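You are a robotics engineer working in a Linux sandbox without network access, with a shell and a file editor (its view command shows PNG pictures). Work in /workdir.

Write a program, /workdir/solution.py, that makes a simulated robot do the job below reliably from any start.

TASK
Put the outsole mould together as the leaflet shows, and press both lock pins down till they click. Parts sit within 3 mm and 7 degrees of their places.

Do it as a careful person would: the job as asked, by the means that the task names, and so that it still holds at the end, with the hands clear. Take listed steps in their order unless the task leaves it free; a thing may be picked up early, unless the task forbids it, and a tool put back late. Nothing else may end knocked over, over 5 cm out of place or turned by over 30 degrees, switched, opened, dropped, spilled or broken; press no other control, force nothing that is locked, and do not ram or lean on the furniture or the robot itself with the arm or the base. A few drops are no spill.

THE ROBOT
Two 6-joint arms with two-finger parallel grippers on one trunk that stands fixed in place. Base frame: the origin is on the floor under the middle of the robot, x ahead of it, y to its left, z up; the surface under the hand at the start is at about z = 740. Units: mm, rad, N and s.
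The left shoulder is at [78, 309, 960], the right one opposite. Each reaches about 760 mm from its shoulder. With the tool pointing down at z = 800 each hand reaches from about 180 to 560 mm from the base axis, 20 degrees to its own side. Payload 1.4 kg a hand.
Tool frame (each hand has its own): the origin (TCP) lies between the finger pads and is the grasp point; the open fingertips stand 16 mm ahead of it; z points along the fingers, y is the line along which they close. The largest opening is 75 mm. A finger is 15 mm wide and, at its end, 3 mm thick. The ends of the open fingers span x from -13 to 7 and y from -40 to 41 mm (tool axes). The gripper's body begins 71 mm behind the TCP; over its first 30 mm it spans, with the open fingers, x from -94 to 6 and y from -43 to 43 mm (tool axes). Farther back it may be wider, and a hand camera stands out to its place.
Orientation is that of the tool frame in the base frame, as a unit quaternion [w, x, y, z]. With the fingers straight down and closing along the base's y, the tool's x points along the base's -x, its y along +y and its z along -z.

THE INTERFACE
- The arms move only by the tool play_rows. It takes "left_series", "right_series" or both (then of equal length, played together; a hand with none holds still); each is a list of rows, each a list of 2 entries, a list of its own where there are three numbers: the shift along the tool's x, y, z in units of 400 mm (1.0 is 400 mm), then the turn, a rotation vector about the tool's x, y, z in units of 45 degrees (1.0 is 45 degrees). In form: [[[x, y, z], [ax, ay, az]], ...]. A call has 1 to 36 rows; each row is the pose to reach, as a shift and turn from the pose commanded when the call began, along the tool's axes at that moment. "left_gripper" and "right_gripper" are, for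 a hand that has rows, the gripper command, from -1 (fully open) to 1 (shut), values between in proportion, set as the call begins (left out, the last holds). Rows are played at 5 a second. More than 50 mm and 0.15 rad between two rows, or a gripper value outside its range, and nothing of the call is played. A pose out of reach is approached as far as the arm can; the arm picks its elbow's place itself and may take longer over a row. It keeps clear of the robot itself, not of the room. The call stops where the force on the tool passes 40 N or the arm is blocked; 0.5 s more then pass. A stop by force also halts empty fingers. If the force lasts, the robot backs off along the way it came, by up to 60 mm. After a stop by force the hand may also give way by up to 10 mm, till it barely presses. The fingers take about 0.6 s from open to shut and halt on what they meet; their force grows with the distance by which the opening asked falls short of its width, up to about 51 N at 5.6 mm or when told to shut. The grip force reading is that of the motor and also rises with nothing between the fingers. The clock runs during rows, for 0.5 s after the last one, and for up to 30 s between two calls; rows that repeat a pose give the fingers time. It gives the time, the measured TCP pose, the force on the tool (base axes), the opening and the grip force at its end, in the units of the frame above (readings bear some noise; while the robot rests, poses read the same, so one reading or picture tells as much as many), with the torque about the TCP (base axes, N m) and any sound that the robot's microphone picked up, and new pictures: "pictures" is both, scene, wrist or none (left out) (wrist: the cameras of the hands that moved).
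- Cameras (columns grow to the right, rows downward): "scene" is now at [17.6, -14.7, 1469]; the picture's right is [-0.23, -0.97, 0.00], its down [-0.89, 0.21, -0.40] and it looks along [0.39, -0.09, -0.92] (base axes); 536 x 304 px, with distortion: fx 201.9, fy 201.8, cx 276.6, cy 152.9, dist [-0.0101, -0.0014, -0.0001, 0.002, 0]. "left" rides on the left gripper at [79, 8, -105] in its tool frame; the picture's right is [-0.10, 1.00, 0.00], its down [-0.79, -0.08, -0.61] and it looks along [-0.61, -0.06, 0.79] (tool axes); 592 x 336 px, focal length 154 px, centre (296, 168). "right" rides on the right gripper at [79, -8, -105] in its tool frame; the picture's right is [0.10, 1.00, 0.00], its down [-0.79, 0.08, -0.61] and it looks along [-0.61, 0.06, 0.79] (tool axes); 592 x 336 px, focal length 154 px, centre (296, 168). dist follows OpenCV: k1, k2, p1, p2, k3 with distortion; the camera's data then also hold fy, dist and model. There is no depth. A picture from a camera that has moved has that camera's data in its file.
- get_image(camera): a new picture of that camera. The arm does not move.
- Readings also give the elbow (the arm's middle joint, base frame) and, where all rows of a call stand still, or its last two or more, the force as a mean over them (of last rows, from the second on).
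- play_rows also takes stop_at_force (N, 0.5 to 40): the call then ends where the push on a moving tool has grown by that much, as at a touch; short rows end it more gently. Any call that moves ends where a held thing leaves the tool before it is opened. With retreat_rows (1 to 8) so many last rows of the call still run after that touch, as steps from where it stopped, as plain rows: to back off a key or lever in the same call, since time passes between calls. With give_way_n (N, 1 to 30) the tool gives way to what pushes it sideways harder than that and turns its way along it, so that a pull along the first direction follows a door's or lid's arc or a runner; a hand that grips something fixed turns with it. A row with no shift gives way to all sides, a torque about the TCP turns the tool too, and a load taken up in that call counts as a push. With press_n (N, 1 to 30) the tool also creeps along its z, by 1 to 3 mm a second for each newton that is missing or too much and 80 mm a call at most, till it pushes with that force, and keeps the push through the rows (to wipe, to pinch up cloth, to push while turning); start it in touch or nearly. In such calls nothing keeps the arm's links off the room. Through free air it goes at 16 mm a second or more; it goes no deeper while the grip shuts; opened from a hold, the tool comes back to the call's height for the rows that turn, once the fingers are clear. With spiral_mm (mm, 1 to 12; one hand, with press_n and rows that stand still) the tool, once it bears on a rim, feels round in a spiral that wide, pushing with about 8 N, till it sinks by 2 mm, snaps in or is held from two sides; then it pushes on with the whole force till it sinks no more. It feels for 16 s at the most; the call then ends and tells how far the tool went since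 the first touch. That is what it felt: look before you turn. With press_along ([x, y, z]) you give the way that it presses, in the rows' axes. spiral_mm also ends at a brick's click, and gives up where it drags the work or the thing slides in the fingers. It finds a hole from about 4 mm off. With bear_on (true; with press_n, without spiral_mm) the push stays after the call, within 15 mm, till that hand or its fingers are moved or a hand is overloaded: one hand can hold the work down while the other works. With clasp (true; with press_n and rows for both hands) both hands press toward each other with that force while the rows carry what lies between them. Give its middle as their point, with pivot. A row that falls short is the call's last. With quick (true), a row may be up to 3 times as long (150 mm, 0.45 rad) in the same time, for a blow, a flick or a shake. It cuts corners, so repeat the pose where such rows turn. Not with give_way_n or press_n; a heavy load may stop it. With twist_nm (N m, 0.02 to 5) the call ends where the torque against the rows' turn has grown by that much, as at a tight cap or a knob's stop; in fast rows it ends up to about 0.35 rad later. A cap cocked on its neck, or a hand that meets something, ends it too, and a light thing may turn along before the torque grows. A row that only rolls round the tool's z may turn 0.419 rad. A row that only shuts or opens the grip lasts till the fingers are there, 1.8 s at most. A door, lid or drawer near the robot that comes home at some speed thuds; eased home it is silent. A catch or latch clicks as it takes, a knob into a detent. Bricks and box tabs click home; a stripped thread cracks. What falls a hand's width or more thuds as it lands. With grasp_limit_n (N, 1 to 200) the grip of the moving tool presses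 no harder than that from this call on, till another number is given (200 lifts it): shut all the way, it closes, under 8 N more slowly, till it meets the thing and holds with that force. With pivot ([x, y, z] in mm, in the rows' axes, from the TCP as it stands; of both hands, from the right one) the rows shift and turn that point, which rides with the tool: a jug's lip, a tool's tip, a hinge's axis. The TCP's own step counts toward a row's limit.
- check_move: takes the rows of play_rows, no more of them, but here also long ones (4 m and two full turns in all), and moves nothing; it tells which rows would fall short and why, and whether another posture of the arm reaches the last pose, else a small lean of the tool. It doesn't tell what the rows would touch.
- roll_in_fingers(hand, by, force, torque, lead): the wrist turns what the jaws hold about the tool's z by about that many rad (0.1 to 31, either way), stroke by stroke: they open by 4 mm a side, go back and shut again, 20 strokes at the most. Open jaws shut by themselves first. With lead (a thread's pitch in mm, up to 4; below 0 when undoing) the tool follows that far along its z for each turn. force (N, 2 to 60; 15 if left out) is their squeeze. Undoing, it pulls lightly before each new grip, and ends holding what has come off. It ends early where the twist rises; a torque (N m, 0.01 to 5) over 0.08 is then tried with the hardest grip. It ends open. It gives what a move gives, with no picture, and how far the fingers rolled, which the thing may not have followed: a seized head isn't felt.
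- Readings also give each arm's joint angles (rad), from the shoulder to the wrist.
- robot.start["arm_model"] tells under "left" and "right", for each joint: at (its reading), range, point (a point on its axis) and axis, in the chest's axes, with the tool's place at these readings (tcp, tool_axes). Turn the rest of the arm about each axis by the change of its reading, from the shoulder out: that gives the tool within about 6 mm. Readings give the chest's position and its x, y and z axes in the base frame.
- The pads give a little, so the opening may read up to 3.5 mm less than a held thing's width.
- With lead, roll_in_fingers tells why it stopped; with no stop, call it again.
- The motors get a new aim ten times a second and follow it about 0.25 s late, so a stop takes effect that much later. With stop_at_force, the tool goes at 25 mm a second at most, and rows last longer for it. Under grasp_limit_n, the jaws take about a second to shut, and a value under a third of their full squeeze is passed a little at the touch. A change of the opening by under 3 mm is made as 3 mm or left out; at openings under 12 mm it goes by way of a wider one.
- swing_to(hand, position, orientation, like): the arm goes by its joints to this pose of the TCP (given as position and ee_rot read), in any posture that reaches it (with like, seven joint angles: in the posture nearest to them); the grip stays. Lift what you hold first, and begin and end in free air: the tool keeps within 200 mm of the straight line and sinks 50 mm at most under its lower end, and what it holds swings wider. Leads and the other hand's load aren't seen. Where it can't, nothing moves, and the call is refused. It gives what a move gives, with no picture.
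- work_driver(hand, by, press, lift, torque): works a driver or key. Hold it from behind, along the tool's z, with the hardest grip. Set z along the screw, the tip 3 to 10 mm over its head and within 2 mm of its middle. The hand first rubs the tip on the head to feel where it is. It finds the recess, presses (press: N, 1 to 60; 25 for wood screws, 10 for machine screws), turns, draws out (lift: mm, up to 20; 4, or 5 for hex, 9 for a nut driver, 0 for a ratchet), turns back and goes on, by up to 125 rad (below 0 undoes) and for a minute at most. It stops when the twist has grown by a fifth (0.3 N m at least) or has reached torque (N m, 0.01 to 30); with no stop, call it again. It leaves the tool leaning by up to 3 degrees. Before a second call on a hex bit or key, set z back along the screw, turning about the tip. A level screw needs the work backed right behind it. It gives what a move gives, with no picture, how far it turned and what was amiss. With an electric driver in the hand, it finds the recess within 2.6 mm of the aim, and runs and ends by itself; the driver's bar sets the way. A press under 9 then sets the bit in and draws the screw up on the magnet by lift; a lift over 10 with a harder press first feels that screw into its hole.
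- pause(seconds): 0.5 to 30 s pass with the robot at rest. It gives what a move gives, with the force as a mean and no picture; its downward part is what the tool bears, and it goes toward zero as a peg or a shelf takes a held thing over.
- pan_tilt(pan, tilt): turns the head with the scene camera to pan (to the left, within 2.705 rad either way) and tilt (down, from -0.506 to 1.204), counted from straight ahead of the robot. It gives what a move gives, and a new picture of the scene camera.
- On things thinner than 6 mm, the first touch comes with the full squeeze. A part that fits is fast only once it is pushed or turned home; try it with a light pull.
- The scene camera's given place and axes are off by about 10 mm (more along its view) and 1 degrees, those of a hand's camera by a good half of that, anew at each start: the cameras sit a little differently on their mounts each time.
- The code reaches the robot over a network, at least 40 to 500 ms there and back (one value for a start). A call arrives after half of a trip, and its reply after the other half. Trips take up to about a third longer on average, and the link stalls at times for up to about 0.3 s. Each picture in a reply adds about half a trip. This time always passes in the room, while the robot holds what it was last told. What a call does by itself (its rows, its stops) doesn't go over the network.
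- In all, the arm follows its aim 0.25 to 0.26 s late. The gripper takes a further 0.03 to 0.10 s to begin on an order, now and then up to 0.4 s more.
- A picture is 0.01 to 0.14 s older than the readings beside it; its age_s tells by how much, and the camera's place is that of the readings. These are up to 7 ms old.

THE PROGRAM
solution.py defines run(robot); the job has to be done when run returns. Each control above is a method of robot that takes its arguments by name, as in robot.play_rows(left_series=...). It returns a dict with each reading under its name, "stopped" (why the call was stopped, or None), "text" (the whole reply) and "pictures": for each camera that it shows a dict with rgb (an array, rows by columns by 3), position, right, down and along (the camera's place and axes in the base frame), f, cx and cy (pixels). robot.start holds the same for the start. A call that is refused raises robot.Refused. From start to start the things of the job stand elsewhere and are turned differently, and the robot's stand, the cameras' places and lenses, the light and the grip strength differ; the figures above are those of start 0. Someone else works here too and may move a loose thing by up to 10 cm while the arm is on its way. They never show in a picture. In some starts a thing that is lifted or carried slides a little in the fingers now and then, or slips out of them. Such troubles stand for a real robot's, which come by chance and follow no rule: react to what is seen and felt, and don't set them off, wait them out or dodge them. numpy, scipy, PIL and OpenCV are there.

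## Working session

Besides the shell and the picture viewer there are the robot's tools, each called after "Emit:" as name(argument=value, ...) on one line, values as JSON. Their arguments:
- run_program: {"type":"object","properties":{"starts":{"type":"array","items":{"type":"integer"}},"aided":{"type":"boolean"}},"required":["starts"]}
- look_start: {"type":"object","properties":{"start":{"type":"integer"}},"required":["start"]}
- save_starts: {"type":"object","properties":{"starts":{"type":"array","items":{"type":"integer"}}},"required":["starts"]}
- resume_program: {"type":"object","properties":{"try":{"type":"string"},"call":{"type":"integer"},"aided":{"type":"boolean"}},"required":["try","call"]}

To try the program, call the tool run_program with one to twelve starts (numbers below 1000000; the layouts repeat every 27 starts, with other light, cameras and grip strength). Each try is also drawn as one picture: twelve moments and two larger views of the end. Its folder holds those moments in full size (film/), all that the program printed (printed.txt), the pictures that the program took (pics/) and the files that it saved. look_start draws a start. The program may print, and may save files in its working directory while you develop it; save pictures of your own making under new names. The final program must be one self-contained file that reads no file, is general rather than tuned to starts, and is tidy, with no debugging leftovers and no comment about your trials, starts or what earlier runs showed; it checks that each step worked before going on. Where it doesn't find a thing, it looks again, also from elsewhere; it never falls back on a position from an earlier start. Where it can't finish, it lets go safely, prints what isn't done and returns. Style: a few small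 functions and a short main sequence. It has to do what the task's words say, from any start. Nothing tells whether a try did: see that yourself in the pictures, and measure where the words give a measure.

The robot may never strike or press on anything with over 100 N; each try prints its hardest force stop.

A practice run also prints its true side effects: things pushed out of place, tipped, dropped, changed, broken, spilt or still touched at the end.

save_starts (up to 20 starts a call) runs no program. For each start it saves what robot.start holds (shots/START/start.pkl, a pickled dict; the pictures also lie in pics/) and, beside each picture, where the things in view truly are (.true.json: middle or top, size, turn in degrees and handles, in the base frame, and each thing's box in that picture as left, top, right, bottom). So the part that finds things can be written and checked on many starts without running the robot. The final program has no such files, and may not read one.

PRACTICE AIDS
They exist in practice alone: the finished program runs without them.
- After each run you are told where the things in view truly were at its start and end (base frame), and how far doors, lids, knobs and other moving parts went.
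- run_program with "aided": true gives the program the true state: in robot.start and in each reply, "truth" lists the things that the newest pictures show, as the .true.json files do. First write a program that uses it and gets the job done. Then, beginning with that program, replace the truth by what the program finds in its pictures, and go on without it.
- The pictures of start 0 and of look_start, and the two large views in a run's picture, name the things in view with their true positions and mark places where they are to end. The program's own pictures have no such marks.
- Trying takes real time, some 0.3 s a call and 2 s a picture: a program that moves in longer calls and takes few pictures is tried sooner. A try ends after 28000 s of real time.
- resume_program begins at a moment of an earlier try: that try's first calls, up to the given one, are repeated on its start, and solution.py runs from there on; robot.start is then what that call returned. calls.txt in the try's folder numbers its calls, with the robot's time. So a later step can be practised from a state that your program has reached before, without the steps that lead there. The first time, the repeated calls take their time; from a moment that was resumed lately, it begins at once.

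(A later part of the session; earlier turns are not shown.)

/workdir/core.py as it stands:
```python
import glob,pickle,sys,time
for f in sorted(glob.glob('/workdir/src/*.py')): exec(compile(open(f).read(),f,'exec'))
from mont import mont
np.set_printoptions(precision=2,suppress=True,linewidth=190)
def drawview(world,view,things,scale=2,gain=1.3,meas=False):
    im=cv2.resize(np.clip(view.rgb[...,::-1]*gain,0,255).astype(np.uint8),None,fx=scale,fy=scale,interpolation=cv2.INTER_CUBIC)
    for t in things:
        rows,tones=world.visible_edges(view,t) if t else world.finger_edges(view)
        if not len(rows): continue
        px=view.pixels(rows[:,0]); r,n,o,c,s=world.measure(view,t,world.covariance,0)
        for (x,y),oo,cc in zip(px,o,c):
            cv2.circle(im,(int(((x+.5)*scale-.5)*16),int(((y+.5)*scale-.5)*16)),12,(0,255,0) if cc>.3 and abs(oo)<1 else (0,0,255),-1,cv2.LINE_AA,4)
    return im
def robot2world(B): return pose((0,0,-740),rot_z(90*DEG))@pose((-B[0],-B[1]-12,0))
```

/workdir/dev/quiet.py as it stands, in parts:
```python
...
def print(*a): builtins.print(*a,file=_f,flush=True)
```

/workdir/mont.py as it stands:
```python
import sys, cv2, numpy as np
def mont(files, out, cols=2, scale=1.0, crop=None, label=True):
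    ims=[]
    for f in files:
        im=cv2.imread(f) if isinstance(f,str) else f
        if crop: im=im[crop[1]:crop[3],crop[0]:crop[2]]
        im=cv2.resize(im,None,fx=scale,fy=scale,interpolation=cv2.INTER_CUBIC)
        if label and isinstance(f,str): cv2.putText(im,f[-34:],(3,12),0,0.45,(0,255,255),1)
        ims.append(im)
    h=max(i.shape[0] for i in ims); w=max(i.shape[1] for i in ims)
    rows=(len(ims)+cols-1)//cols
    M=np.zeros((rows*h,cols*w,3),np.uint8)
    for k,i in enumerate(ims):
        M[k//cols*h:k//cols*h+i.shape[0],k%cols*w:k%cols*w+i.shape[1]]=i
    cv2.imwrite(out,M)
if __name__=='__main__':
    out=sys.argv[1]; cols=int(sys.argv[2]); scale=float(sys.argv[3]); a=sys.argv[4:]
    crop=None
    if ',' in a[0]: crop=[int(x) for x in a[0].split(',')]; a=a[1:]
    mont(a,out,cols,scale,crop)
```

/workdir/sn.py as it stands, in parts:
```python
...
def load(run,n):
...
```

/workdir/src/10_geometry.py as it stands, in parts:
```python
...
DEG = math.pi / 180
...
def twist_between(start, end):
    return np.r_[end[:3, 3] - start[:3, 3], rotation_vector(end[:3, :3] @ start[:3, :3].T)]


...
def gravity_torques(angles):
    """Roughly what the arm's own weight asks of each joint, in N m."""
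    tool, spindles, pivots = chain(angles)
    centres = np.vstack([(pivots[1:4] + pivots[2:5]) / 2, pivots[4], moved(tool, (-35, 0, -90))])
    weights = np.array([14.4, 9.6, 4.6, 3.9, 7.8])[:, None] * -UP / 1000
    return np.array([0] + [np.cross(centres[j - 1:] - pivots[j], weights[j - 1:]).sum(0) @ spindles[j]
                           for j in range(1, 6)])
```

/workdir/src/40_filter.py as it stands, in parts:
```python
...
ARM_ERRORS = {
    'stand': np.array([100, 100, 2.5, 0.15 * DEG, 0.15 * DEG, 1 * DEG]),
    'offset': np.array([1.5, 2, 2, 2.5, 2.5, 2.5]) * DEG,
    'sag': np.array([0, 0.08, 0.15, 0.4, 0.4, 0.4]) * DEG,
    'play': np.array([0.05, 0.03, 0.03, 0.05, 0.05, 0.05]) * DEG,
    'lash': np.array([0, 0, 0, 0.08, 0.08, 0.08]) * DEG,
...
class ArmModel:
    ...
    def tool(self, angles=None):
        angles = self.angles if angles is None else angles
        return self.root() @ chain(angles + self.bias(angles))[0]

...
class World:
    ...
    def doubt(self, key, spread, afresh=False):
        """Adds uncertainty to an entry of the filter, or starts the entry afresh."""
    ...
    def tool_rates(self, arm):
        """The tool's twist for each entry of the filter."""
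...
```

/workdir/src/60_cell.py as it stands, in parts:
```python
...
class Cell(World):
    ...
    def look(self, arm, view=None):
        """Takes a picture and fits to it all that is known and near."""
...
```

```bash
cd /workdir && sed -n '/=====/,$p' runs/022_start12/out.txt | cut -c1-200 | grep -v 'glide err' | head -120
```

```text
[46] ===== 0 stamp t 122.3
[48] look r [371. 38. 68.] inn [0.9 2. 1.9] bas77 arc85 toe91 fil92 hee94 | 
[48]  recognise [373. 27.] stamp@0:0.95 -> stamp [372.7 24.2 0. ] yaw 0.0 up [0. 0.] true err [-0.3 4.2 0.5] yaw 70 tilt 0
[48] == plan stamp [372.8 23.8 -0. ] yaw -0.4 up [-0. -0.] true err [-0.2 3.8 0.5] yaw 70 tilt 0 | r c5.7 w11 p35/35 y90/135 -> stamp [-11. 0. 16.] 0.0s
[50] look r [376. 13. 59.] inn [-0.6 -0.6 -0.4] bas84 arc82 toe27 fil87 hee96 sta100 | 
[53] look r [373. 17. 45.] inn [0.6 0. -0.9] bas82 arc81 toe31 fil96 hee90 sta97 | 
[56] look r [372. 18. 30.] inn [-0.5 0.8 1.2] bas73 arc77 toe30 fil76 hee87 sta94 | 
[57]  grip 0 moved [-0. 1.2 0.9] w 10.5 T [372.1 19.3 30.5] leads [-4 -10 -12 -8 -6 -3 1 13 7 10 8 2]
[58] look r [372. 20. 31.] inn [-0.2 0.3 0.1] bas68 arc78 toe37 fil69 hee89 sta95 | stamp [371.5 25.1 0.4] up [0.2 -0. ] yaw 91.0
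[60] look r [372. 18. 55.] inn [0.3 -1.1 -1.8] bas83 arc77 toe54 fil95 hee95 sta100 | stamp [371.7 23.2 25. ] up [0. 0.9] yaw 91.3
[60] == feel stamp [0.7 0.7] 0 goal [-10.8 0. 15.5]
[63] look r [6. -8. 53.] inn [3.8 -3.9 -5.3] bas62 lid59 rac61 fra77 loc44 bal82 sta86 | stamp [-2.3 -8.8 23.9] up [7.2 9.7] yaw 135.0
[69] look r [-3. -5. 59.] inn [0.4 -0.3 0.9] bas64 lid63 rac63 fra75 loc45 bal65 sta94 | stamp [-12.3 -5.7 29.8] up [8.6 8.6] yaw 135.0
[74] look r [-3. -4. 52.] inn [1.2 -1.2 -3.6] bas71 lid65 rac66 fra73 loc46 bal63 sta100 | stamp [-11.9 -4.1 22.9] up [8.4 8.2] yaw 135.1
[75]  urge lag [2.1 -0.8 -2.8] [-0.4 -0.6 -0.2] F [4.2 -8.2 3.3] stamp [-6.1 1.1 19.3] up [8.3 8.4] yaw 134.8
[76]  urge lag [4.3 -0.9 0.6] [-0.8 -0.2 -0.3] F [4.2 -4.2 6.4] stamp [-6.4 -1.2 18.5] up [-0.2 0.8] yaw 134.7
[77]  urge lag [1.3 1.1 5.5] [-0.1 -0.2 -0.2] F [-1.3 2.3 5.6] stamp [-9.4 1.1 18.9] up [-0.2 0.1] yaw 134.8
[78]  urge lag [1.5 0.5 -3.3] [0.1 0.2 -0.3] F [6.2 -7.1 0.9] stamp [-9.4 0.6 12.6] up [0.2 -0.1] yaw 134.7
[80] look r [-7. -2. 45.] inn [-2.6 1.7 0.1] bas75 lid69 rac65 fra71 loc46 bal83 sta86 | stamp [-12.3 3.2 15. ] up [0.6 -0.9] yaw 134.7
[80] == sunk [-1.5 3.2 -0.5]
[81]  grip 18.5 moved [0.6 -0.7 0.3] w 18.4 T [-6.9 -2.3 45.2] leads [-4 -16 -14 -11 -6 -2 3 11 11 6 7 4]
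[84] look r [-7. -2. 77.] inn [0.7 -0.5 -0.4] bas79 lid72 rac66 fra81 loc67 bal69 sta80 | 
[84] == seated True stamp [-11.9 2.7 13.3] yaw 135.0 up [0.9 -1.2] true err [-3.7 4.5 -2.2] yaw 114 tilt 0
[84] ===== done stamp [-10.8 0. 15.5] yaw -0.0 up [-0. -0.] true err [-2.8 2. -0. ] yaw 114 tilt 0
[84] ===== 1 arch t 185.4
[86] look r [271. 19. 69.] inn [-0.2 1.3 1.3] bas78 lid61 fra86 toe100 fil93 hee94 bal81 | 
[86]  recognise [274. 8.] arch@75:0.76 arch@-115:0.55 toe@-110:0.41 -> arch [275.2 6.2 0. ] yaw 75.0 up [0. 0.] true err [-0.1 3.6 0. ] yaw 69 tilt 0
[86] == plan arch [275.2 6.3 0. ] yaw 69.5 up [-0. 0.] true err [-0.1 3.8 0. ] yaw 69 tilt 0 | r c9.5 w37 p45/45 y164/95 -> arch [-11. 0. 23.] 0.2s
[88] look r [283. 7. 58.] inn [-0.4 -0.9 -0.2] bas77 fra62 toe63 hee96 arc87 | 
[90] look r [283. 4. 35.] inn [0.3 0.1 0. ] bas72 fra64 toe60 hee92 arc83 | 
[92] look r [283. 5. 19.] inn [0.3 0.3 -0.1] bas66 fra66 toe59 hee90 arc81 | 
[93]  grip 0 moved [0. 0. 0.] w 36.0 T [282.9 4.7 19. ] leads [-4 -15 -15 -3 -6 -2 3 16 5 8 9 5]
[94] look r [283. 4. 19.] inn [0.1 -0.2 -0.3] bas66 fra64 toe52 hee78 arc88 | arch [275.6 7.5 0.2] up [-0. -1.9] yaw 71.1
[96] look r [283. 3. 46.] inn [-0. -0.4 -1.3] bas81 fra69 toe69 hee87 arc87 | arch [275.7 5.9 27.8] up [-0. -1.2] yaw 71.4
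[96] == feel arch [0. -1.] 0 goal [-11. -0. 23.]
[99] look r [16. -17. 45.] inn [4.5 -5.5 -10.5] bas51 lid53 rac64 fra13 bal0 arc70 | arch [17.2 -12.1 26.2] up [-3.8 7.8] yaw -1.3
[105] look r [15. -17. 44.] inn [1. 2.4 2.6] bas28 lid42 rac69 fra25 bal0 arc67 | arch [16.6 -11.9 25. ] up [-3.6 7.7] yaw -1.2
[111] look r [15. -18. 44.] inn [-0.2 0.8 1.3] bas20 lid38 rac56 fra11 bal0 arc65 | arch [17.1 -13.9 24.8] up [-3.7 7.9] yaw -1.1
[112]  urge lag [24.2 -11.9 -11.9] [-2.1 -3.9 -0.9] F [-0.8 4.2 14.3] arch [14.6 -15.5 23.2] up [-3.7 8.1] yaw -0.8
[113]  urge lag [23.7 -11.3 -3.2] [-2.8 -6.2 -0.7] F [8.5 -7. 9.1] arch [14.8 -12.3 28.1] up [-6.2 2.9] yaw -0.5
[115] look r [15. -17. 48.] inn [0.1 0.6 -1.7] bas62 lid35 rac45 fra62 bal0 arc52 | arch [17.7 -11.1 30. ] up [-6.8 3. ] yaw -0.5
[115] == sunk [28.7 -11.1 7. ]
[116] == feel arch [0. 1.] 0 goal [-11. 0. 23.]
[119] look r [-6. -21. 58.] inn [-1.1 -0.8 -1.8] bas69 lid47 rac33 fra69 sta67 arc64 | arch [-4.7 -13.6 40.2] up [-1.9 -3. ] yaw 0.4
[125] look r [-10. -14. 55.] inn [-0.7 -0.5 0.8] bas70 lid62 rac64 fra64 sta67 arc51 | arch [-9.5 -6.2 37.2] up [-0.5 -5.6] yaw -0.1
[131] look r [-9. -12. 54.] inn [1.1 0.7 -0.1] bas69 lid59 rac78 fra63 sta50 arc56 | arch [-8.8 -4.3 37.1] up [-0.1 -5.8] yaw -0.3
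[132]  urge lag [3.9 -3.3 -9.9] [-1.9 -0.8 0.5] F [5.6 -6. 2. ] arch [-7. -0.9 25.1] up [-0.7 -4.1] yaw 0.5
[133]  urge lag [0.3 -4.5 -7.6] [-1.3 0.4 0.4] F [4.2 -3.3 5.4] arch [-10.8 -5. 23.8] up [0.4 1.3] yaw 0.3
[134]  urge lag [2.5 -2.7 0.5] [-1. -0.3 -0.4] F [9.4 -8.8 5.4] arch [-8.4 -3. 21.4] up [-0.3 1. ] yaw -0.4
[136] look r [-9. -6. 43.] inn [0.6 1.8 1.1] bas63 lid49 rac67 fra63 sta0 arc30 | arch [-7.8 -1. 24.5] up [-0.2 1.2] yaw -0.9
[136] == sunk [3.2 -1. 1.5]
[137]  grip 44.0 moved [1.1 -1. 0.5] w 43.9 T [-7.4 -7.4 43.2] leads [-2 7 -11 13 -4 -4 5 18 20 29 36 4]
[140] look r [-5. -11. 55.] inn [-0.9 -0.6 0.1] bas62 lid51 rac69 fra67 bal0 sta0 arc46 | 
[140] == seated True arch [-7.8 -1.1 24.1] yaw -1.7 up [-0.5 0.7] true err [0.1 1.4 1.1] yaw 2 tilt 0
[140] ===== done arch [-11. -0. 23.] yaw 0.0 up [-0. 0.] true err [-3. 2.4 -0. ] yaw 2 tilt 0
[140] ===== 2 heel t 283.1
[142] look r [290. 80. 47.] inn [-1.8 -0.9 -0.5] bas57 fil90 bal82 | 
[142]  recognise [294. 98.] heel@180:0.81 heel@-75:0.56 toe@-25:0.51 -> heel [293.6 99.1 0. ] yaw 180.0 up [0. 0.] true err [-1.4 3.9 0. ] yaw 191 tilt 0
[142] == plan heel [295.2 99.9 -0. ] yaw -169.7 up [-0. -0.] true err [0.2 4.7 -0. ] yaw 191 tilt 0 | r c4.9 w45 p25/25 y95/175 -> None [70. -220. 0.] 2.3s
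[144] look r [294. 78. 39.] inn [0.8 -1.3 -0.6] bas74 lid68 fil93 bal94 hee92 | 
[147] look r [297. 95. 40.] inn [0. 0.1 0.7] bas74 fil95 bal80 hee88 | 
[151] look r [296. 94. 20.] inn [-0.3 0.1 -0.5] bas79 fil95 bal82 hee82 | 
[152]  grip 0 moved [-2.1 -0.4 2.3] w 44.5 T [294. 93.5 22.3] leads [-2 0 -11 -1 -6 -4 5 14 13 30 33 4]
[153] look r [294. 94. 23.] inn [-0.3 0.3 0.3] bas84 fil95 bal76 hee49 | heel [293.1 101.7 1.3] up [0.4 0.3] yaw -170.7
[155] look r [296. 83. 38.] inn [0.2 -0.6 -0.6] bas86 lid59 fil95 bal93 hee61 | heel [295.3 89.6 16.1] up [-0.5 2.8] yaw -170.3
[158] look r [84. -229. 31.] inn [2.3 0.9 -1. ] bas60 fra79 loc53 arc9 hee89 | heel [76. -229. 9.9] up [-0.5 1.8] yaw -89.6
[159]  urge lag [0.2 -1.9 -1.3] [-0.6 -0.4 0.1] F [1.7 -1.2 2.5] heel [70.3 -222.2 -2.9] up [-0.4 0.6] yaw -89.9
[161]  grip 52.5 moved [0.1 0.1 0. ] w 52.7 T [77.8 -222.2 18.8] leads [-2 -2 -14 -4 -6 -4 4 12 11 27 33 4]
[164] look r [83. -225. 43.] inn [1. 0.7 -0.2] bas58 fra81 loc71 arc18 hee97 | 
[164] == seated False heel [70.9 -222.1 -2.3] yaw -90.7 up [-0.8 0.3] true err [-6.1 1.9 -2.3] yaw 270 tilt 0
[166] look r [45. -202. 62.] inn [-1.6 0.6 0.6] bas69 fra87 loc2 | 
[166]  recognise [76. -223.] heel@-90:0.92 toe@60:0.59 heel@5:0.53 -> heel [75.2 -222.7 0. ] yaw -90.0 up [0. 0.] true err [-1.7 1.3 0. ] yaw 270 tilt 0
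[166] == plan heel [75.7 -221.7 -0. ] yaw -90.1 up [-0. -0.] true err [-1.2 2.3 -0. ] yaw 270 tilt 0 | l c4.5 w5 p10/10 y30/120 -> heel [-53. -0. 23.] 0.1s
[169] look l [73. -224. 65.] inn [0.8 -0.2 -0. ] bas64 fra78 loc0 sta0 arc15 hee90 | 
[171] look l [73. -224. 50.] inn [0.7 0.2 0.2] bas55 fra74 loc0 sta0 arc5 hee93 | 
[173] look l [73. -224. 34.] inn [0.5 -0.5 -0.1] bas43 fra69 loc0 sta0 arc11 hee96 | 
[174]  grip 0 moved [0.5 1. 1.5] w 3.7 T [73.2 -223.3 35.7] leads [-2 -15 -19 -7 -5 -5 3 15 6 15 7 4]
[175] look l [73. -223. 36.] inn [-0.3 -0.1 -0.2] bas44 fra71 loc0 sta0 arc7 hee96 | heel [76.6 -221.9 0.3] up [0.3 0.3] yaw -90.8
[177] look l [74. -222. 66.] inn [-0.4 -0. -0.3] bas66 fra80 loc0 sta8 arc13 hee99 | heel [77.6 -220.3 31.1] up [0.5 0.5] yaw -90.8
[177] == feel heel [0. -1.] 0 goal [-52.6 -0. 23. ]
[178] STOPPED stopped in row 21 (left hand): the held thing left the tool; the commanded pose is now the measured one
[179] TROUBLE the left arm was stopped: stopped in row 21 (left hand): the held thing left the tool; the commanded pose is now the measured one
[179] Traceback (most recent call last):
 File "solution.py", line 1642, in run
 try: main(tap)
 ~~~~^^^^^
 File "solution.py", line 1648, in main
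 for seat in SEATS: c.fit(seat)
 ~~~~~^^^^^^
 File "solution.py", line 1558, in <lambda>
 old=getattr(cls,name); setattr(cls,name,lambda s,*a,**k:f(old,s,*a,**k))
 ~^^^^^^^^^^^^^^
 File "solution.py", line 1626, in _
 CHECK[SEATS.index(seat)]=(len(LOG),state(s)); dbg('=====',SEATS.index(seat),seat.name,'t',TAP[0].last['t']); old(s,seat); dbg('===== done',show(s.fitted[seat]))
 ~~~^^^^^^^^
 File "solution.py", line 1490, in fit
 self.insert(hold.arm, end, hold.goal)
 ~~~~~~~~~~~^^^^^^^^^^^^^^^^^^^^^^^^^^
 File "solution.py", line 1390, in insert
 self.feel_in(arm, seat, goal, way, aside * (not seat.apart))
 ~~~~~~~~~~~~^^^^^^^^^^^^^^^^^^^^^^^^^^^^^^^^^^^^^^^^^^^^^^^^
 File "solution.py", line 1558, in <lambda>
 old=getattr(cls,name); setattr(cls,name,lambda s,*a,**k:f(old,s,*a,**k))
 ~^^^^^^^^^^^^^^
 File "solution.py", line 1632, in _
 dbg('== feel',seat.name,np.round(way[:2],1),aside,'goal',np.round(goal[:3,3],1)); old(s,arm,seat,goal,way,aside)
 ~~~^^^^^^^^^^^^^^^^^^^^^^^^^^^
 File "solution.py", line 1350, in feel_in
 self.travel(arm, tool(back, 14, gap=2.5))
 ~~~~~~~~~~~^^^^^^^^^^^^^^^^^^^^^^^^^^^^^^
 File "solution.py", line 971, in travel
 arm.follow([*arm.line(start, above[0], 20), *arm.sweep(first, middle), *arm.sweep(middle, last), last,
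 ~~~~~~~~~~^^^^^^^^^^^^^^^^^^^^^^^^^^^^^^^^^^^^^^^^^^^^^^^^^^^^^^^^^^^^^^^^^^^^^^^^^^^^^^^^^^^^^^^^^^^^
 *arm.line(above[1], tool, 15)], width)
 ^^^^^^^^^^^^^^^^^^^^^^^^^^^^^^^^^^^^^^
 File "solution.py", line 863, in follow
 self.play(aims, width)
 ~~~~~~~~~^^^^^^^^^^^^^
 File "solution.py", line 828, in play
 raise Trouble(f"the {self.name} arm was stopped: {reply['stopped']}")
```

```bash
cd /workdir && grep -E '^\[(6[0-9]|7[0-4]|9[6-9]|10[0-9]|11[0-9]|12[0-9]|13[0-9]|15[2-9])\]' runs/022_start12/out.txt | grep glide | cut -c1-200; python3 - <<'E'
import pickle,numpy as np
np.set_printoptions(precision=2,suppress=True,linewidth=200)
K=pickle.load(open('/workdir/runs/022_start12/kin.pkl','rb'))
st,L=pickle.load(open('/workdir/runs/022_start12/log.pkl','rb'))
for k in K:
    if 60<=k[0]<=66 or 96<=k[0]<=104: print(k[0],L[k[0]-1][0],k[2],np.round((k[3]-k[2])*1000),k[4],k[6], L[k[0]-1][2]['text'][:60].replace('\n','|'))
E
python3 mont.py v/a.png 2 0.8 runs/022_start12/o0063.jpg runs/022_start12/o0099.jpg runs/022_start12/o0111.jpg runs/022_start12/o0177.jpg
```

```text
[64]  glide err [0.5 1.8 0.3] [0.5 0.1 0.2] F [0.2 0.4 1. ] stamp [-13.3 -0.6 27.5] up [8.9 7.5] yaw 135.1
[65]  glide err [1.7 -0.9 -5.1] [-0.2 -0.4 0.1] F [1.2 -0.3 0.7] stamp [-11.8 -3.6 22. ] up [8.5 8.2] yaw 135.0
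[66]  glide err [2. -1.5 -1. ] [-0.3 -0.4 -0. ] F [1.6 -1.2 -2.1] stamp [-11.5 -4.3 26.1] up [8.5 8.3] yaw 134.9
[67]  glide err [-3. 2.1 3.7] [0.6 0.6 -0. ] F [9.4 -11.1 0.5] stamp [-17. -0.1 31. ] up [9.5 7.4] yaw 134.9
[68]  glide err [1.1 -2.7 1.7] [-0.6 -0.3 0.1] F [7.2 -9.7 0.1] stamp [-12.4 -5.6 28.8] up [8.5 8.5] yaw 135.0
[70]  glide err [-1.3 1.7 1.2] [0.2 0.2 -0.1] F [8.7 -10. 0.9] stamp [-15.1 -0.8 28.4] up [9.1 7.7] yaw 134.8
[71]  glide err [1. -1. -3.3] [-0.4 -0.3 -0. ] F [-6.7 9.5 -1. ] stamp [-12.6 -3.8 23.8] up [8.5 8.3] yaw 134.9
[72]  glide err [0.9 -0.9 -2.4] [-0.3 -0.3 -0. ] F [-6.3 7.6 -1.5] stamp [-12.7 -3.7 24.7] up [8.6 8.3] yaw 134.9
[73]  glide err [0.5 -0.3 -0.6] [-0.1 -0.2 0. ] F [-7.4 10.5 -1.6] stamp [-13.1 -2.9 26.6] up [8.7 8. ] yaw 135.0
[100]  glide err [27. -19. -15.7] [-2.2 -4.3 -1. ] F [2.6 -0.4 7.6] arch [17.6 -15.8 24.4] up [-4.2 8.2] yaw -0.9
[101]  glide err [26.2 -18.2 -16.5] [-2. -4.2 -0.9] F [-4.7 4.6 9.1] arch [16.7 -14.8 23.6] up [-4.1 8. ] yaw -0.8
[102]  glide err [25.5 -17.7 -16.8] [-2. -4.2 -0.8] F [-3.8 4.1 7.7] arch [15.9 -14.4 23.3] up [-4. 8.] yaw -0.7
[103]  glide err [26.6 -18.8 -17.8] [-2.2 -4.2 -0.8] F [2.4 -1.6 8.4] arch [17.1 -15.5 22.2] up [-4.1 8.2] yaw -0.8
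[104]  glide err [25.2 -17.6 -17.8] [-2. -4. -0.9] F [6.2 -4.6 6.6] arch [15.6 -14.2 22.3] up [-3.8 8. ] yaw -0.9
[106]  glide err [25.1 -15.6 -14.5] [-1.6 -3.8 -1.1] F [-3.4 3.1 9.5] arch [15.5 -12.1 25.7] up [-3.6 7.6] yaw -1.1
[107]  glide err [25.8 -16.5 -15.3] [-1.7 -3.9 -1.1] F [-3.4 4.2 10.9] arch [16.2 -13.1 24.9] up [-3.7 7.7] yaw -1.0
[108]  glide err [21.6 -12.8 -8.7] [-0.8 -2.9 -1. ] F [6.1 -3.9 10.6] arch [11.7 -9.1 31.5] up [-2.8 6.8] yaw -0.9
[109]  glide err [26.1 -17.1 -16.5] [-1.9 -4. -1. ] F [5.6 -5.4 9.3] arch [16.5 -13.6 23.7] up [-3.8 7.9] yaw -0.9
[110]  glide err [26.9 -17.8 -16.7] [-1.9 -4.1 -1. ] F [-0.7 0.6 10.8] arch [17.4 -14.4 23.4] up [-3.9 7.9] yaw -0.9
[116]  glide err [6.4 -7.3 -11.8] [-2. -1.7 0.1] F [5.3 -3.4 -1.2] arch [24.6 -19.1 32.6] up [-8.5 5. ] yaw -0.1
[120]  glide err [4. -1.3 -3.3] [-0.2 -0.9 -0.5] F [-4. 2.4 2.5] arch [-6.7 -5.4 36.9] up [-0.9 -5.8] yaw -0.5
[121]  glide err [0.5 -3.5 -3.9] [-1.1 -0.4 0.8] F [4.6 -3.4 1.8] arch [-10.5 -7.9 36.2] up [-0.4 -4.9] yaw 0.8
[122]  glide err [2.5 -3.1 -2.7] [-0.9 -0.8 0.2] F [7.1 -4.3 -0.1] arch [-8.3 -7.5 37.4] up [-0.8 -5. ] yaw 0.2
[123]  glide err [2. -2.6 -2. ] [-0.9 -0.7 0.2] F [5.4 -3.8 0.8] arch [-8.8 -6.9 38.1] up [-0.7 -5.1] yaw 0.2
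[124]  glide err [2. -1.1 -3.9] [-0.3 -0.4 -0.1] F [-4.9 3.8 1.7] arch [-8.9 -5.3 36.3] up [-0.4 -5.7] yaw -0.1
[126]  glide err [1.8 -2.3 -3.1] [-0.5 -0.6 -0. ] F [9.4 -7.5 1.6] arch [-9. -6.5 37.1] up [-0.6 -5.5] yaw -0.0
[127]  glide err [-1.1 -3.6 -2.3] [-1.3 -0.2 0.8] F [10. -9.6 0.5] arch [-12.1 -8. 37.8] up [-0.1 -4.7] yaw 0.8
[128]  glide err [1.4 -0.6 -3.2] [-0.3 -0.1 -0. ] F [-0.2 -0.2 0.3] arch [-9.6 -4.7 37. ] up [-0.1 -5.7] yaw -0.0
[129]  glide err [3.6 -2.7 -2.5] [-0.9 -1. 0. ] F [-3.4 2.4 -0.1] arch [-7.1 -7. 37.6] up [-1. -5.1] yaw 0.0
[130]  glide err [1. -0.7 -3. ] [-0.2 -0.1 -0. ] F [-7.7 5.7 0.2] arch [-10. -4.8 37.2] up [-0.1 -5.8] yaw -0.0
[138]  glide err [4.1 -4.1 -17.8] [-1.4 -1.2 0.1] F [0.3 -1.2 -2.2] T [-3.4 -11.4 55.3]
[154]  glide err [1.9 -10.6 -14.4] [-2.7 -0.4 0. ] F [1.4 -3.6 -2.4] heel [295.1 90.1 16.5] up [-0.1 3. ] yaw -170.7
60 play_rows [ 0.1   0.66  0.17  0.03 -0.05  0.02] [ 3. 22.  6. -5. -6. -1.] [-0.6   0.   -2.9  -0.03 -0.02  0.02] 144.9 t: 144.9|left_position: [262.7, 440.1, 967.9]|left_ee_rot: [
61 play_rows [ 0.68  1.29 -1.02  0.6   0.24 -0.02] [ -8. -17.  45. -10.  -5.   3.] [-9.   -7.6  -1.    0.   -0.02 -0.02] 149.3 t: 149.3|left_position: [262.6, 440.1, 967.9]|left_ee_rot: [
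62 swing_to [ 0.67  1.27 -0.97  0.59  0.23 -0.02] [ -1.   7. -17.   5.   0.   0.] [ 8.2   7.    0.2  -0.04  0.07 -0.02] 150.2 t: 150.2|left_position: [262.6, 440.1, 967.9]|left_ee_rot: [
63 play_rows [ 0.67  1.27 -0.97  0.59  0.23 -0.02] [ -1.   9. -10.   5.   0.   0.] [ 4.3   2.7  -0.1  -0.03 -0.03  0.  ] 151.1 t: 151.1|left_position: [262.6, 440.1, 967.9]|left_ee_rot: [
64 play_rows [ 0.68  1.31 -1.02  0.55  0.23 -0.  ] [ -4. -18.  20.  -1.   2.  -7.] [ 0.4  -0.2   1.    0.02  0.06  0.07] 152.7 t: 152.7|left_position: [262.6, 440.1, 967.9]|left_ee_rot: [
65 play_rows [ 0.68  1.31 -1.03  0.57  0.23 -0.  ] [ -4. -12.  24. -14.  -2.  -7.] [-0.3  -1.2   0.7  -0.03  0.01  0.03] 153.9 t: 153.9|left_position: [262.6, 440.1, 967.8]|left_ee_rot: [
66 play_rows [ 0.68  1.28 -1.03  0.57  0.23 -0.  ] [-5.  8. 28. -7. -5. -6.] [-1.2  -1.6  -2.1  -0.01 -0.09  0.01] 155.0 t: 155.0|left_position: [262.6, 440.1, 967.8]|left_ee_rot: [
96 play_rows [ 0.11  0.8  -0.03  0.33  0.71 -1.08] [  1.  20.  12.  -2. -10.  -2.] [ 0.   -0.7  -2.5   0.   -0.05 -0.01] 207.4 t: 207.4|left_position: [262.5, 440.0, 967.9]|left_ee_rot: [
97 play_rows [ 0.81  1.43 -1.13  0.85 -0.44  0.62] [ -3. -43. -54. -12. -25.  -2.] [1.7  0.8  8.6  0.   0.16 0.06] 214.1 t: 214.1|left_position: [262.5, 440.0, 968.0]|left_ee_rot: [
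98 swing_to [ 0.81  1.39 -1.19  0.84 -0.46  0.62] [  0.  -9. -17. -20.  -5.   0.] [-4.5  -6.2   3.    0.07 -0.04  0.04] 214.9 t: 214.9|left_position: [262.4, 440.1, 968.0]|left_ee_rot: [
99 play_rows [ 0.81  1.39 -1.19  0.84 -0.46  0.62] [ -2.  -9.  12. -20.  -5.   0.] [-12.7  -14.1    1.1    0.07   0.02   0.  ] 215.8 t: 215.8|left_position: [262.5, 440.1, 968.0]|left_ee_rot: [
100 play_rows [ 0.82  1.42 -1.11  0.83 -0.43  0.61] [ -2. -54. -22. -27. -38.   5.] [-0.4  -2.6   7.6   0.03  0.09  0.  ] 218.5 t: 218.5|left_position: [262.5, 440.1, 968.0]|left_ee_rot: [
101 play_rows [ 0.82  1.42 -1.11  0.84 -0.42  0.61] [ -3. -53. -29. -35. -42.   4.] [4.6  4.7  9.1  0.07 0.19 0.03] 220.6 t: 220.6|left_position: [262.4, 440.1, 968.0]|left_ee_rot: [
102 play_rows [ 0.82  1.42 -1.11  0.84 -0.42  0.61] [ -3. -45. -55. -29. -43.   2.] [4.1  3.8  7.7  0.05 0.19 0.04] 222.6 t: 222.6|left_position: [262.4, 440.1, 968.0]|left_ee_rot: [
103 play_rows [ 0.82  1.42 -1.11  0.84 -0.42  0.61] [ -3. -67. -16. -51. -46.   3.] [-1.6  -2.4   8.4   0.11  0.07  0.  ] 224.7 t: 224.7|left_position: [262.4, 440.1, 968.0]|left_ee_rot: [
104 play_rows [ 0.82  1.43 -1.11  0.84 -0.41  0.61] [ -4. -50. -54. -40. -49.   6.] [-4.6  -6.2   6.6   0.05 -0.02 -0.02] 226.8 t: 226.8|left_position: [262.4, 440.1, 968.0]|left_ee_rot: [
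```

View /workdir/v/a.png

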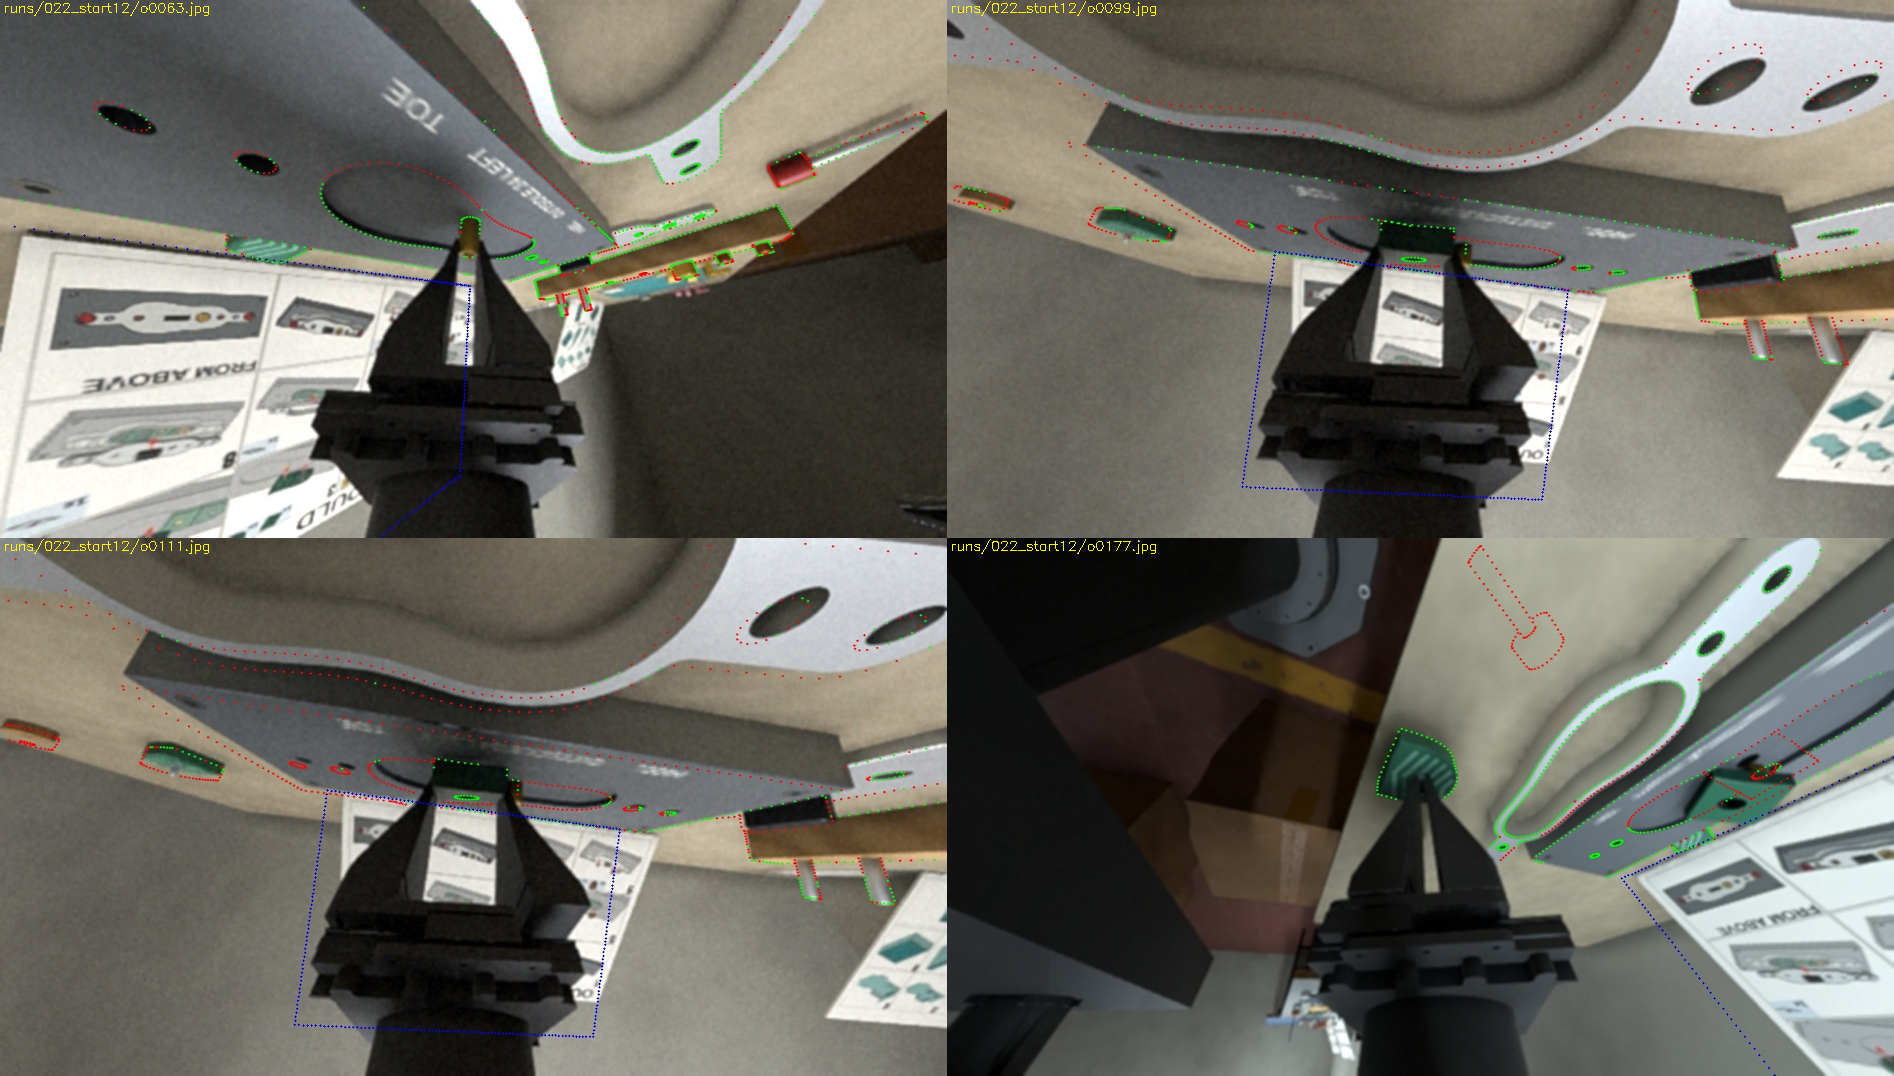

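View /workdir/runs/022_start12/film.png

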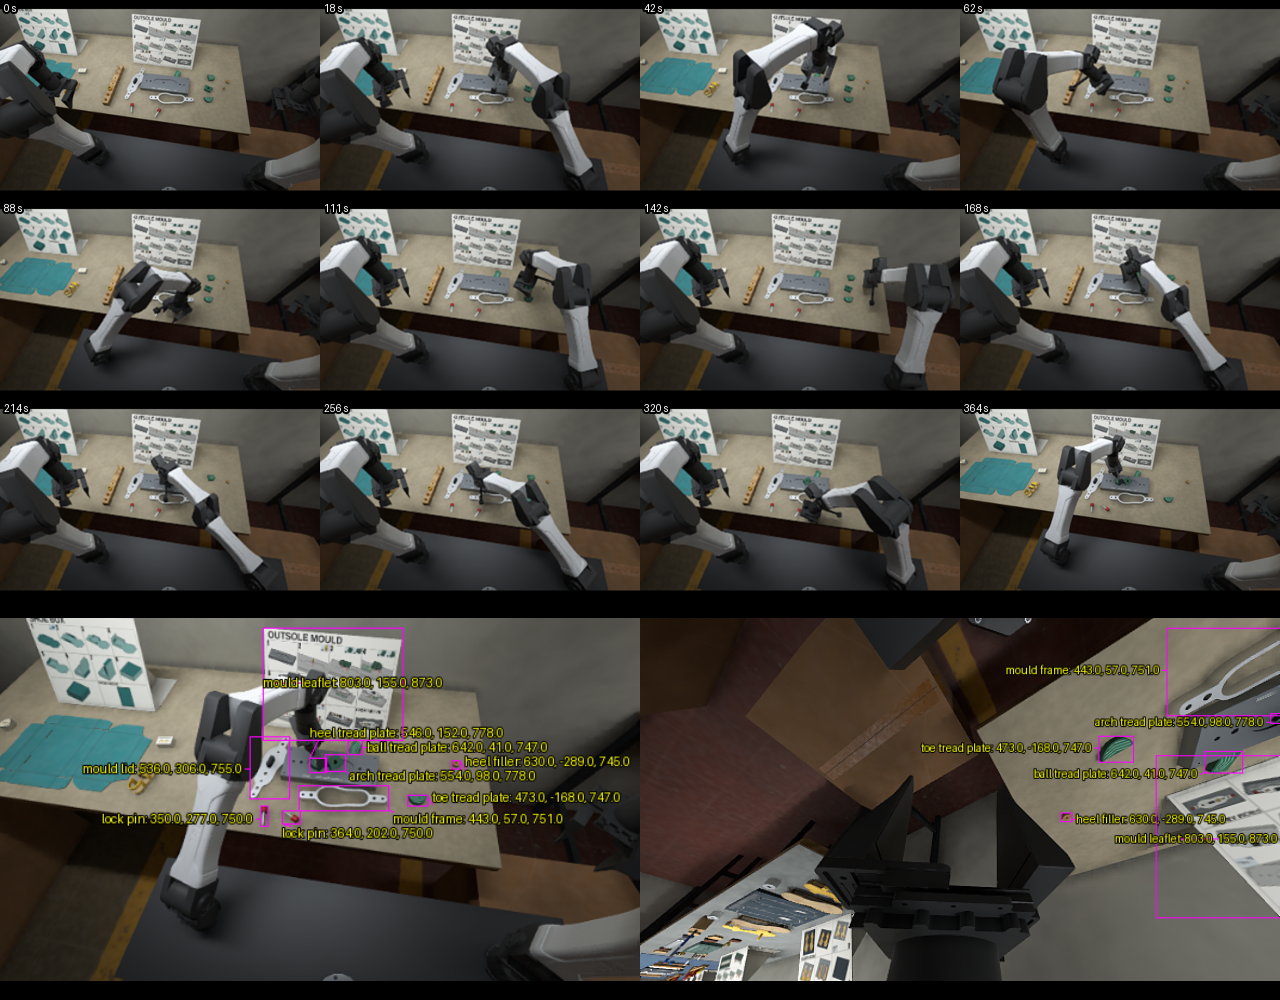

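```bash
cd /workdir && cat > t16.py <<'E'
from sn import *
run=sys.argv[1]
for n in map(int,sys.argv[2:]):
  for k in (0,2,5):
    c,a,v=load(run,n); T=a.tool(); R=c.tool_rates(a); sd=np.sqrt(np.diag(R@c.covariance@R.T))
    if k: c.doubt((a,'wobble'),ARM_ERRORS['wobble']*k)
    c.look(a,v); e=twist_between(T,a.tool())
    print(n,k,'q',a.angles[1:4],'sd',sd[:3],'inn',e[:3],e[3:]/DEG,' '.join(f'{t.name[:3]}{g*100:.0f}' for t,g in v.shares.items() if g>=0))
  print('   off',a.errors['offset']/DEG,'sag',a.errors['sag']/DEG,'wob',a.errors['wobble']/DEG,'G',gravity_torques(a.angles))
E
python3 t16.py 022_start12 60 63 69 74 80 84 99 119 140
```

```text
60 0 q [0.68 0.18 0.03] sd [0.66 0.84 0.75] inn [ 0.27 -0.89 -1.6 ] [-0.2  -0.05 -0.05] bas84 arc77 toe54 fil95 hee95 sta100
60 2 q [0.68 0.18 0.03] sd [0.66 0.84 0.75] inn [ 0.15 -0.77 -1.81] [-0.18 -0.03 -0.05] bas84 arc76 toe54 fil95 hee95 sta100
60 5 q [0.68 0.18 0.03] sd [0.66 0.84 0.75] inn [ 0.1  -0.73 -1.88] [-0.16 -0.01 -0.05] bas85 arc77 toe54 fil95 hee95 sta100
   off [-0.59  0.34  0.06  3.74  0.95  2.78] sag [0.   0.02 0.07 0.21 0.36 0.3 ] wob [-0.04  0.16  0.03 -0.16  0.21  0.12] G [ 0.   10.81  5.31  0.98  0.02  0.  ]
63 0 q [ 1.28 -0.98  0.59] sd [1.13 1.23 1.38] inn [ 2.82 -2.56 -2.38] [-0.47 -0.37  0.26] bas62 lid60 rac60 fra77 loc43 bal77 sta84
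63 2 q [ 1.28 -0.98  0.59] sd [1.13 1.23 1.38] inn [ 3.27 -2.74 -2.34] [-0.55 -0.4   0.25] bas68 lid60 rac62 fra76 loc45 bal72 sta84
63 5 q [ 1.28 -0.98  0.59] sd [1.13 1.23 1.38] inn [ 3.35 -2.78 -2.27] [-0.54 -0.38  0.24] bas69 lid60 rac61 fra75 loc46 bal72 sta84
   off [-0.53  1.13 -0.52  3.7   0.96  2.78] sag [ 0.   -0.    0.1   0.18  0.33  0.3 ] wob [-0.15 -0.21  0.62  0.32  0.2  -0.23] G [ 0.   14.64  6.27  0.96 -0.11 -0.01]
69 0 q [ 1.29 -1.01  0.58] sd [0.79 0.78 0.88] inn [ 0.94 -0.52  0.5 ] [-0.13 -0.01 -0.11] bas64 lid63 rac63 fra75 loc45 bal65 sta94
69 2 q [ 1.29 -1.01  0.58] sd [0.79 0.78 0.88] inn [ 1.08 -0.58  0.53] [-0.16 -0.01 -0.15] bas68 lid63 rac63 fra73 loc45 bal65 sta94
69 5 q [ 1.29 -1.01  0.58] sd [0.79 0.78 0.88] inn [ 1.11 -0.63  0.6 ] [-0.12  0.   -0.17] bas68 lid64 rac63 fra74 loc45 bal70 sta94
   off [-0.45  1.52 -0.79  3.71  1.02  2.8 ] sag [ 0.   -0.    0.08  0.26  0.3   0.32] wob [-0.12 -0.32  0.56  0.16  0.06  0.04] G [ 0.   14.72  6.32  1.   -0.1  -0.01]
74 0 q [ 1.3  -1.01  0.56] sd [0.57 0.59 0.66] inn [ 0.85 -0.62 -1.62] [-0.09 -0.2   0.02] bas71 lid66 rac66 fra73 loc44 bal63 sta100
74 2 q [ 1.3  -1.01  0.56] sd [0.57 0.59 0.66] inn [ 0.89 -0.65 -1.67] [-0.09 -0.19  0.01] bas73 lid65 rac66 fra72 loc45 bal65 sta100
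74 5 q [ 1.3  -1.01  0.56] sd [0.57 0.59 0.66] inn [ 0.95 -0.67 -1.63] [-0.07 -0.18  0.  ] bas74 lid66 rac65 fra70 loc45 bal61 sta100
   off [-0.45  1.9  -0.89  3.66  1.02  2.81] sag [ 0.   -0.02  0.08  0.29  0.3   0.32] wob [-0.12 -0.1   0.49  0.15 -0.01 -0.07] G [ 0.   14.75  6.32  1.   -0.1  -0.01]
80 0 q [ 1.28 -0.94  0.5 ] sd [1.05 1.03 1.03] inn [-0.65  0.71  0.01] [0.22 0.06 0.01] bas75 lid69 rac65 fra71 loc46 bal83 sta86
80 2 q [ 1.28 -0.94  0.5 ] sd [1.05 1.03 1.03] inn [-0.75  0.75 -0.01] [ 0.26  0.05 -0.04] bas74 lid69 rac65 fra73 loc56 bal82 sta86
80 5 q [ 1.28 -0.94  0.5 ] sd [1.05 1.03 1.03] inn [-0.77  0.77 -0.05] [ 0.22  0.04 -0.02] bas75 lid67 rac63 fra72 loc54 bal81 sta86
   off [-0.45  1.77 -0.96  3.75  1.03  2.77] sag [ 0.   -0.    0.07  0.31  0.31  0.32] wob [ 0.03  0.21 -0.25  0.06 -0.11 -0.05] G [ 0.   14.71  6.33  1.04 -0.    0.  ]
84 0 q [ 1.25 -1.01  0.59] sd [0.69 0.69 0.76] inn [ 0.66 -0.53 -0.5 ] [-0.16 -0.12 -0.04] bas79 lid72 rac66 fra79 loc68 bal69 sta80
84 2 q [ 1.25 -1.01  0.59] sd [0.69 0.69 0.76] inn [ 0.74 -0.55 -0.48] [-0.18 -0.12 -0.05] bas79 lid72 rac66 fra80 loc68 bal69 sta81
84 5 q [ 1.25 -1.01  0.59] sd [0.69 0.69 0.76] inn [ 0.77 -0.57 -0.46] [-0.18 -0.12 -0.03] bas80 lid72 rac67 fra80 loc64 bal69 sta81
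   off [-0.45  1.69 -0.94  3.8   1.07  2.73] sag [0.   0.   0.06 0.27 0.29 0.32] wob [-0.01 -0.    0.12  0.13 -0.05 -0.01] G [ 0.   14.66  6.36  1.04 -0.    0.  ]
99 0 q [ 1.38 -1.18  0.82] sd [1.11 1.   1.17] inn [ 0.11 -1.08 -1.57] [-0.09 -0.08 -0.11] bas51 lid52 rac64 fra13 bal0 arc70
99 2 q [ 1.38 -1.18  0.82] sd [1.11 1.   1.17] inn [ 2.58 -3.83 -0.36] [-0.69 -0.3  -0.59] bas68 lid52 rac24 fra29 arc70
99 5 q [ 1.38 -1.18  0.82] sd [1.11 1.   1.17] inn [ 3.83 -3.77 -0.89] [-1.11 -0.15 -0.54] bas38 lid51 rac25 fra32 sta82 arc70
   off [-0.48  1.83 -1.07  3.93  0.8   3.28] sag [0.   0.01 0.03 0.33 0.22 0.32] wob [-0.23 -0.4   0.57  1.08  0.69  0.43] G [ 0.   14.67  6.1   0.78  0.2   0.  ]
119 0 q [ 1.13 -0.64  0.34] sd [1.03 0.92 1.01] inn [-0.7   0.95 -0.72] [-0.07  0.16  0.07] bas69 lid46 rac33 fra69 sta71 arc65
119 2 q [ 1.13 -0.64  0.34] sd [1.03 0.92 1.01] inn [-0.88  1.48 -0.98] [-0.1   0.19  0.16] bas72 lid52 rac33 fra68 sta66 arc65
119 5 q [ 1.13 -0.64  0.34] sd [1.03 0.92 1.01] inn [-1.1   1.65 -1.18] [-0.19  0.14  0.16] bas72 lid62 rac67 fra64 sta67 arc65
   off [-0.67  1.79 -1.12  4.28  0.98  2.98] sag [ 0.    0.02 -0.04  0.38  0.24  0.31] wob [-0.19  0.52 -0.87  0.15  0.35 -0.22] G [ 0.   14.06  6.14  0.99  0.22 -0.  ]
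140 0 q [ 1.27 -0.94  0.58] sd [0.66 0.62 0.67] inn [-0.87  0.06 -0.51] [-0.03  0.16  0.13] bas62 lid49 rac70 fra68 bal0 sta0 arc45
140 2 q [ 1.27 -0.94  0.58] sd [0.66 0.62 0.67] inn [-1.04  0.3  -0.73] [-0.03  0.2   0.18] bas68 lid52 rac70 fra62 bal0 sta0 arc47
140 5 q [ 1.27 -0.94  0.58] sd [0.66 0.62 0.67] inn [-1.1   0.32 -0.82] [-0.12  0.17  0.17] bas70 lid54 rac67 fra62 bal0 arc40
   off [-0.77  1.5  -0.88  4.63  1.16  2.83] sag [ 0.    0.03 -0.13  0.42  0.45  0.31] wob [-0.18  0.4  -0.72  0.06  0.24 -0.12] G [ 0.   14.56  6.22  0.92  0.21 -0.  ]
```

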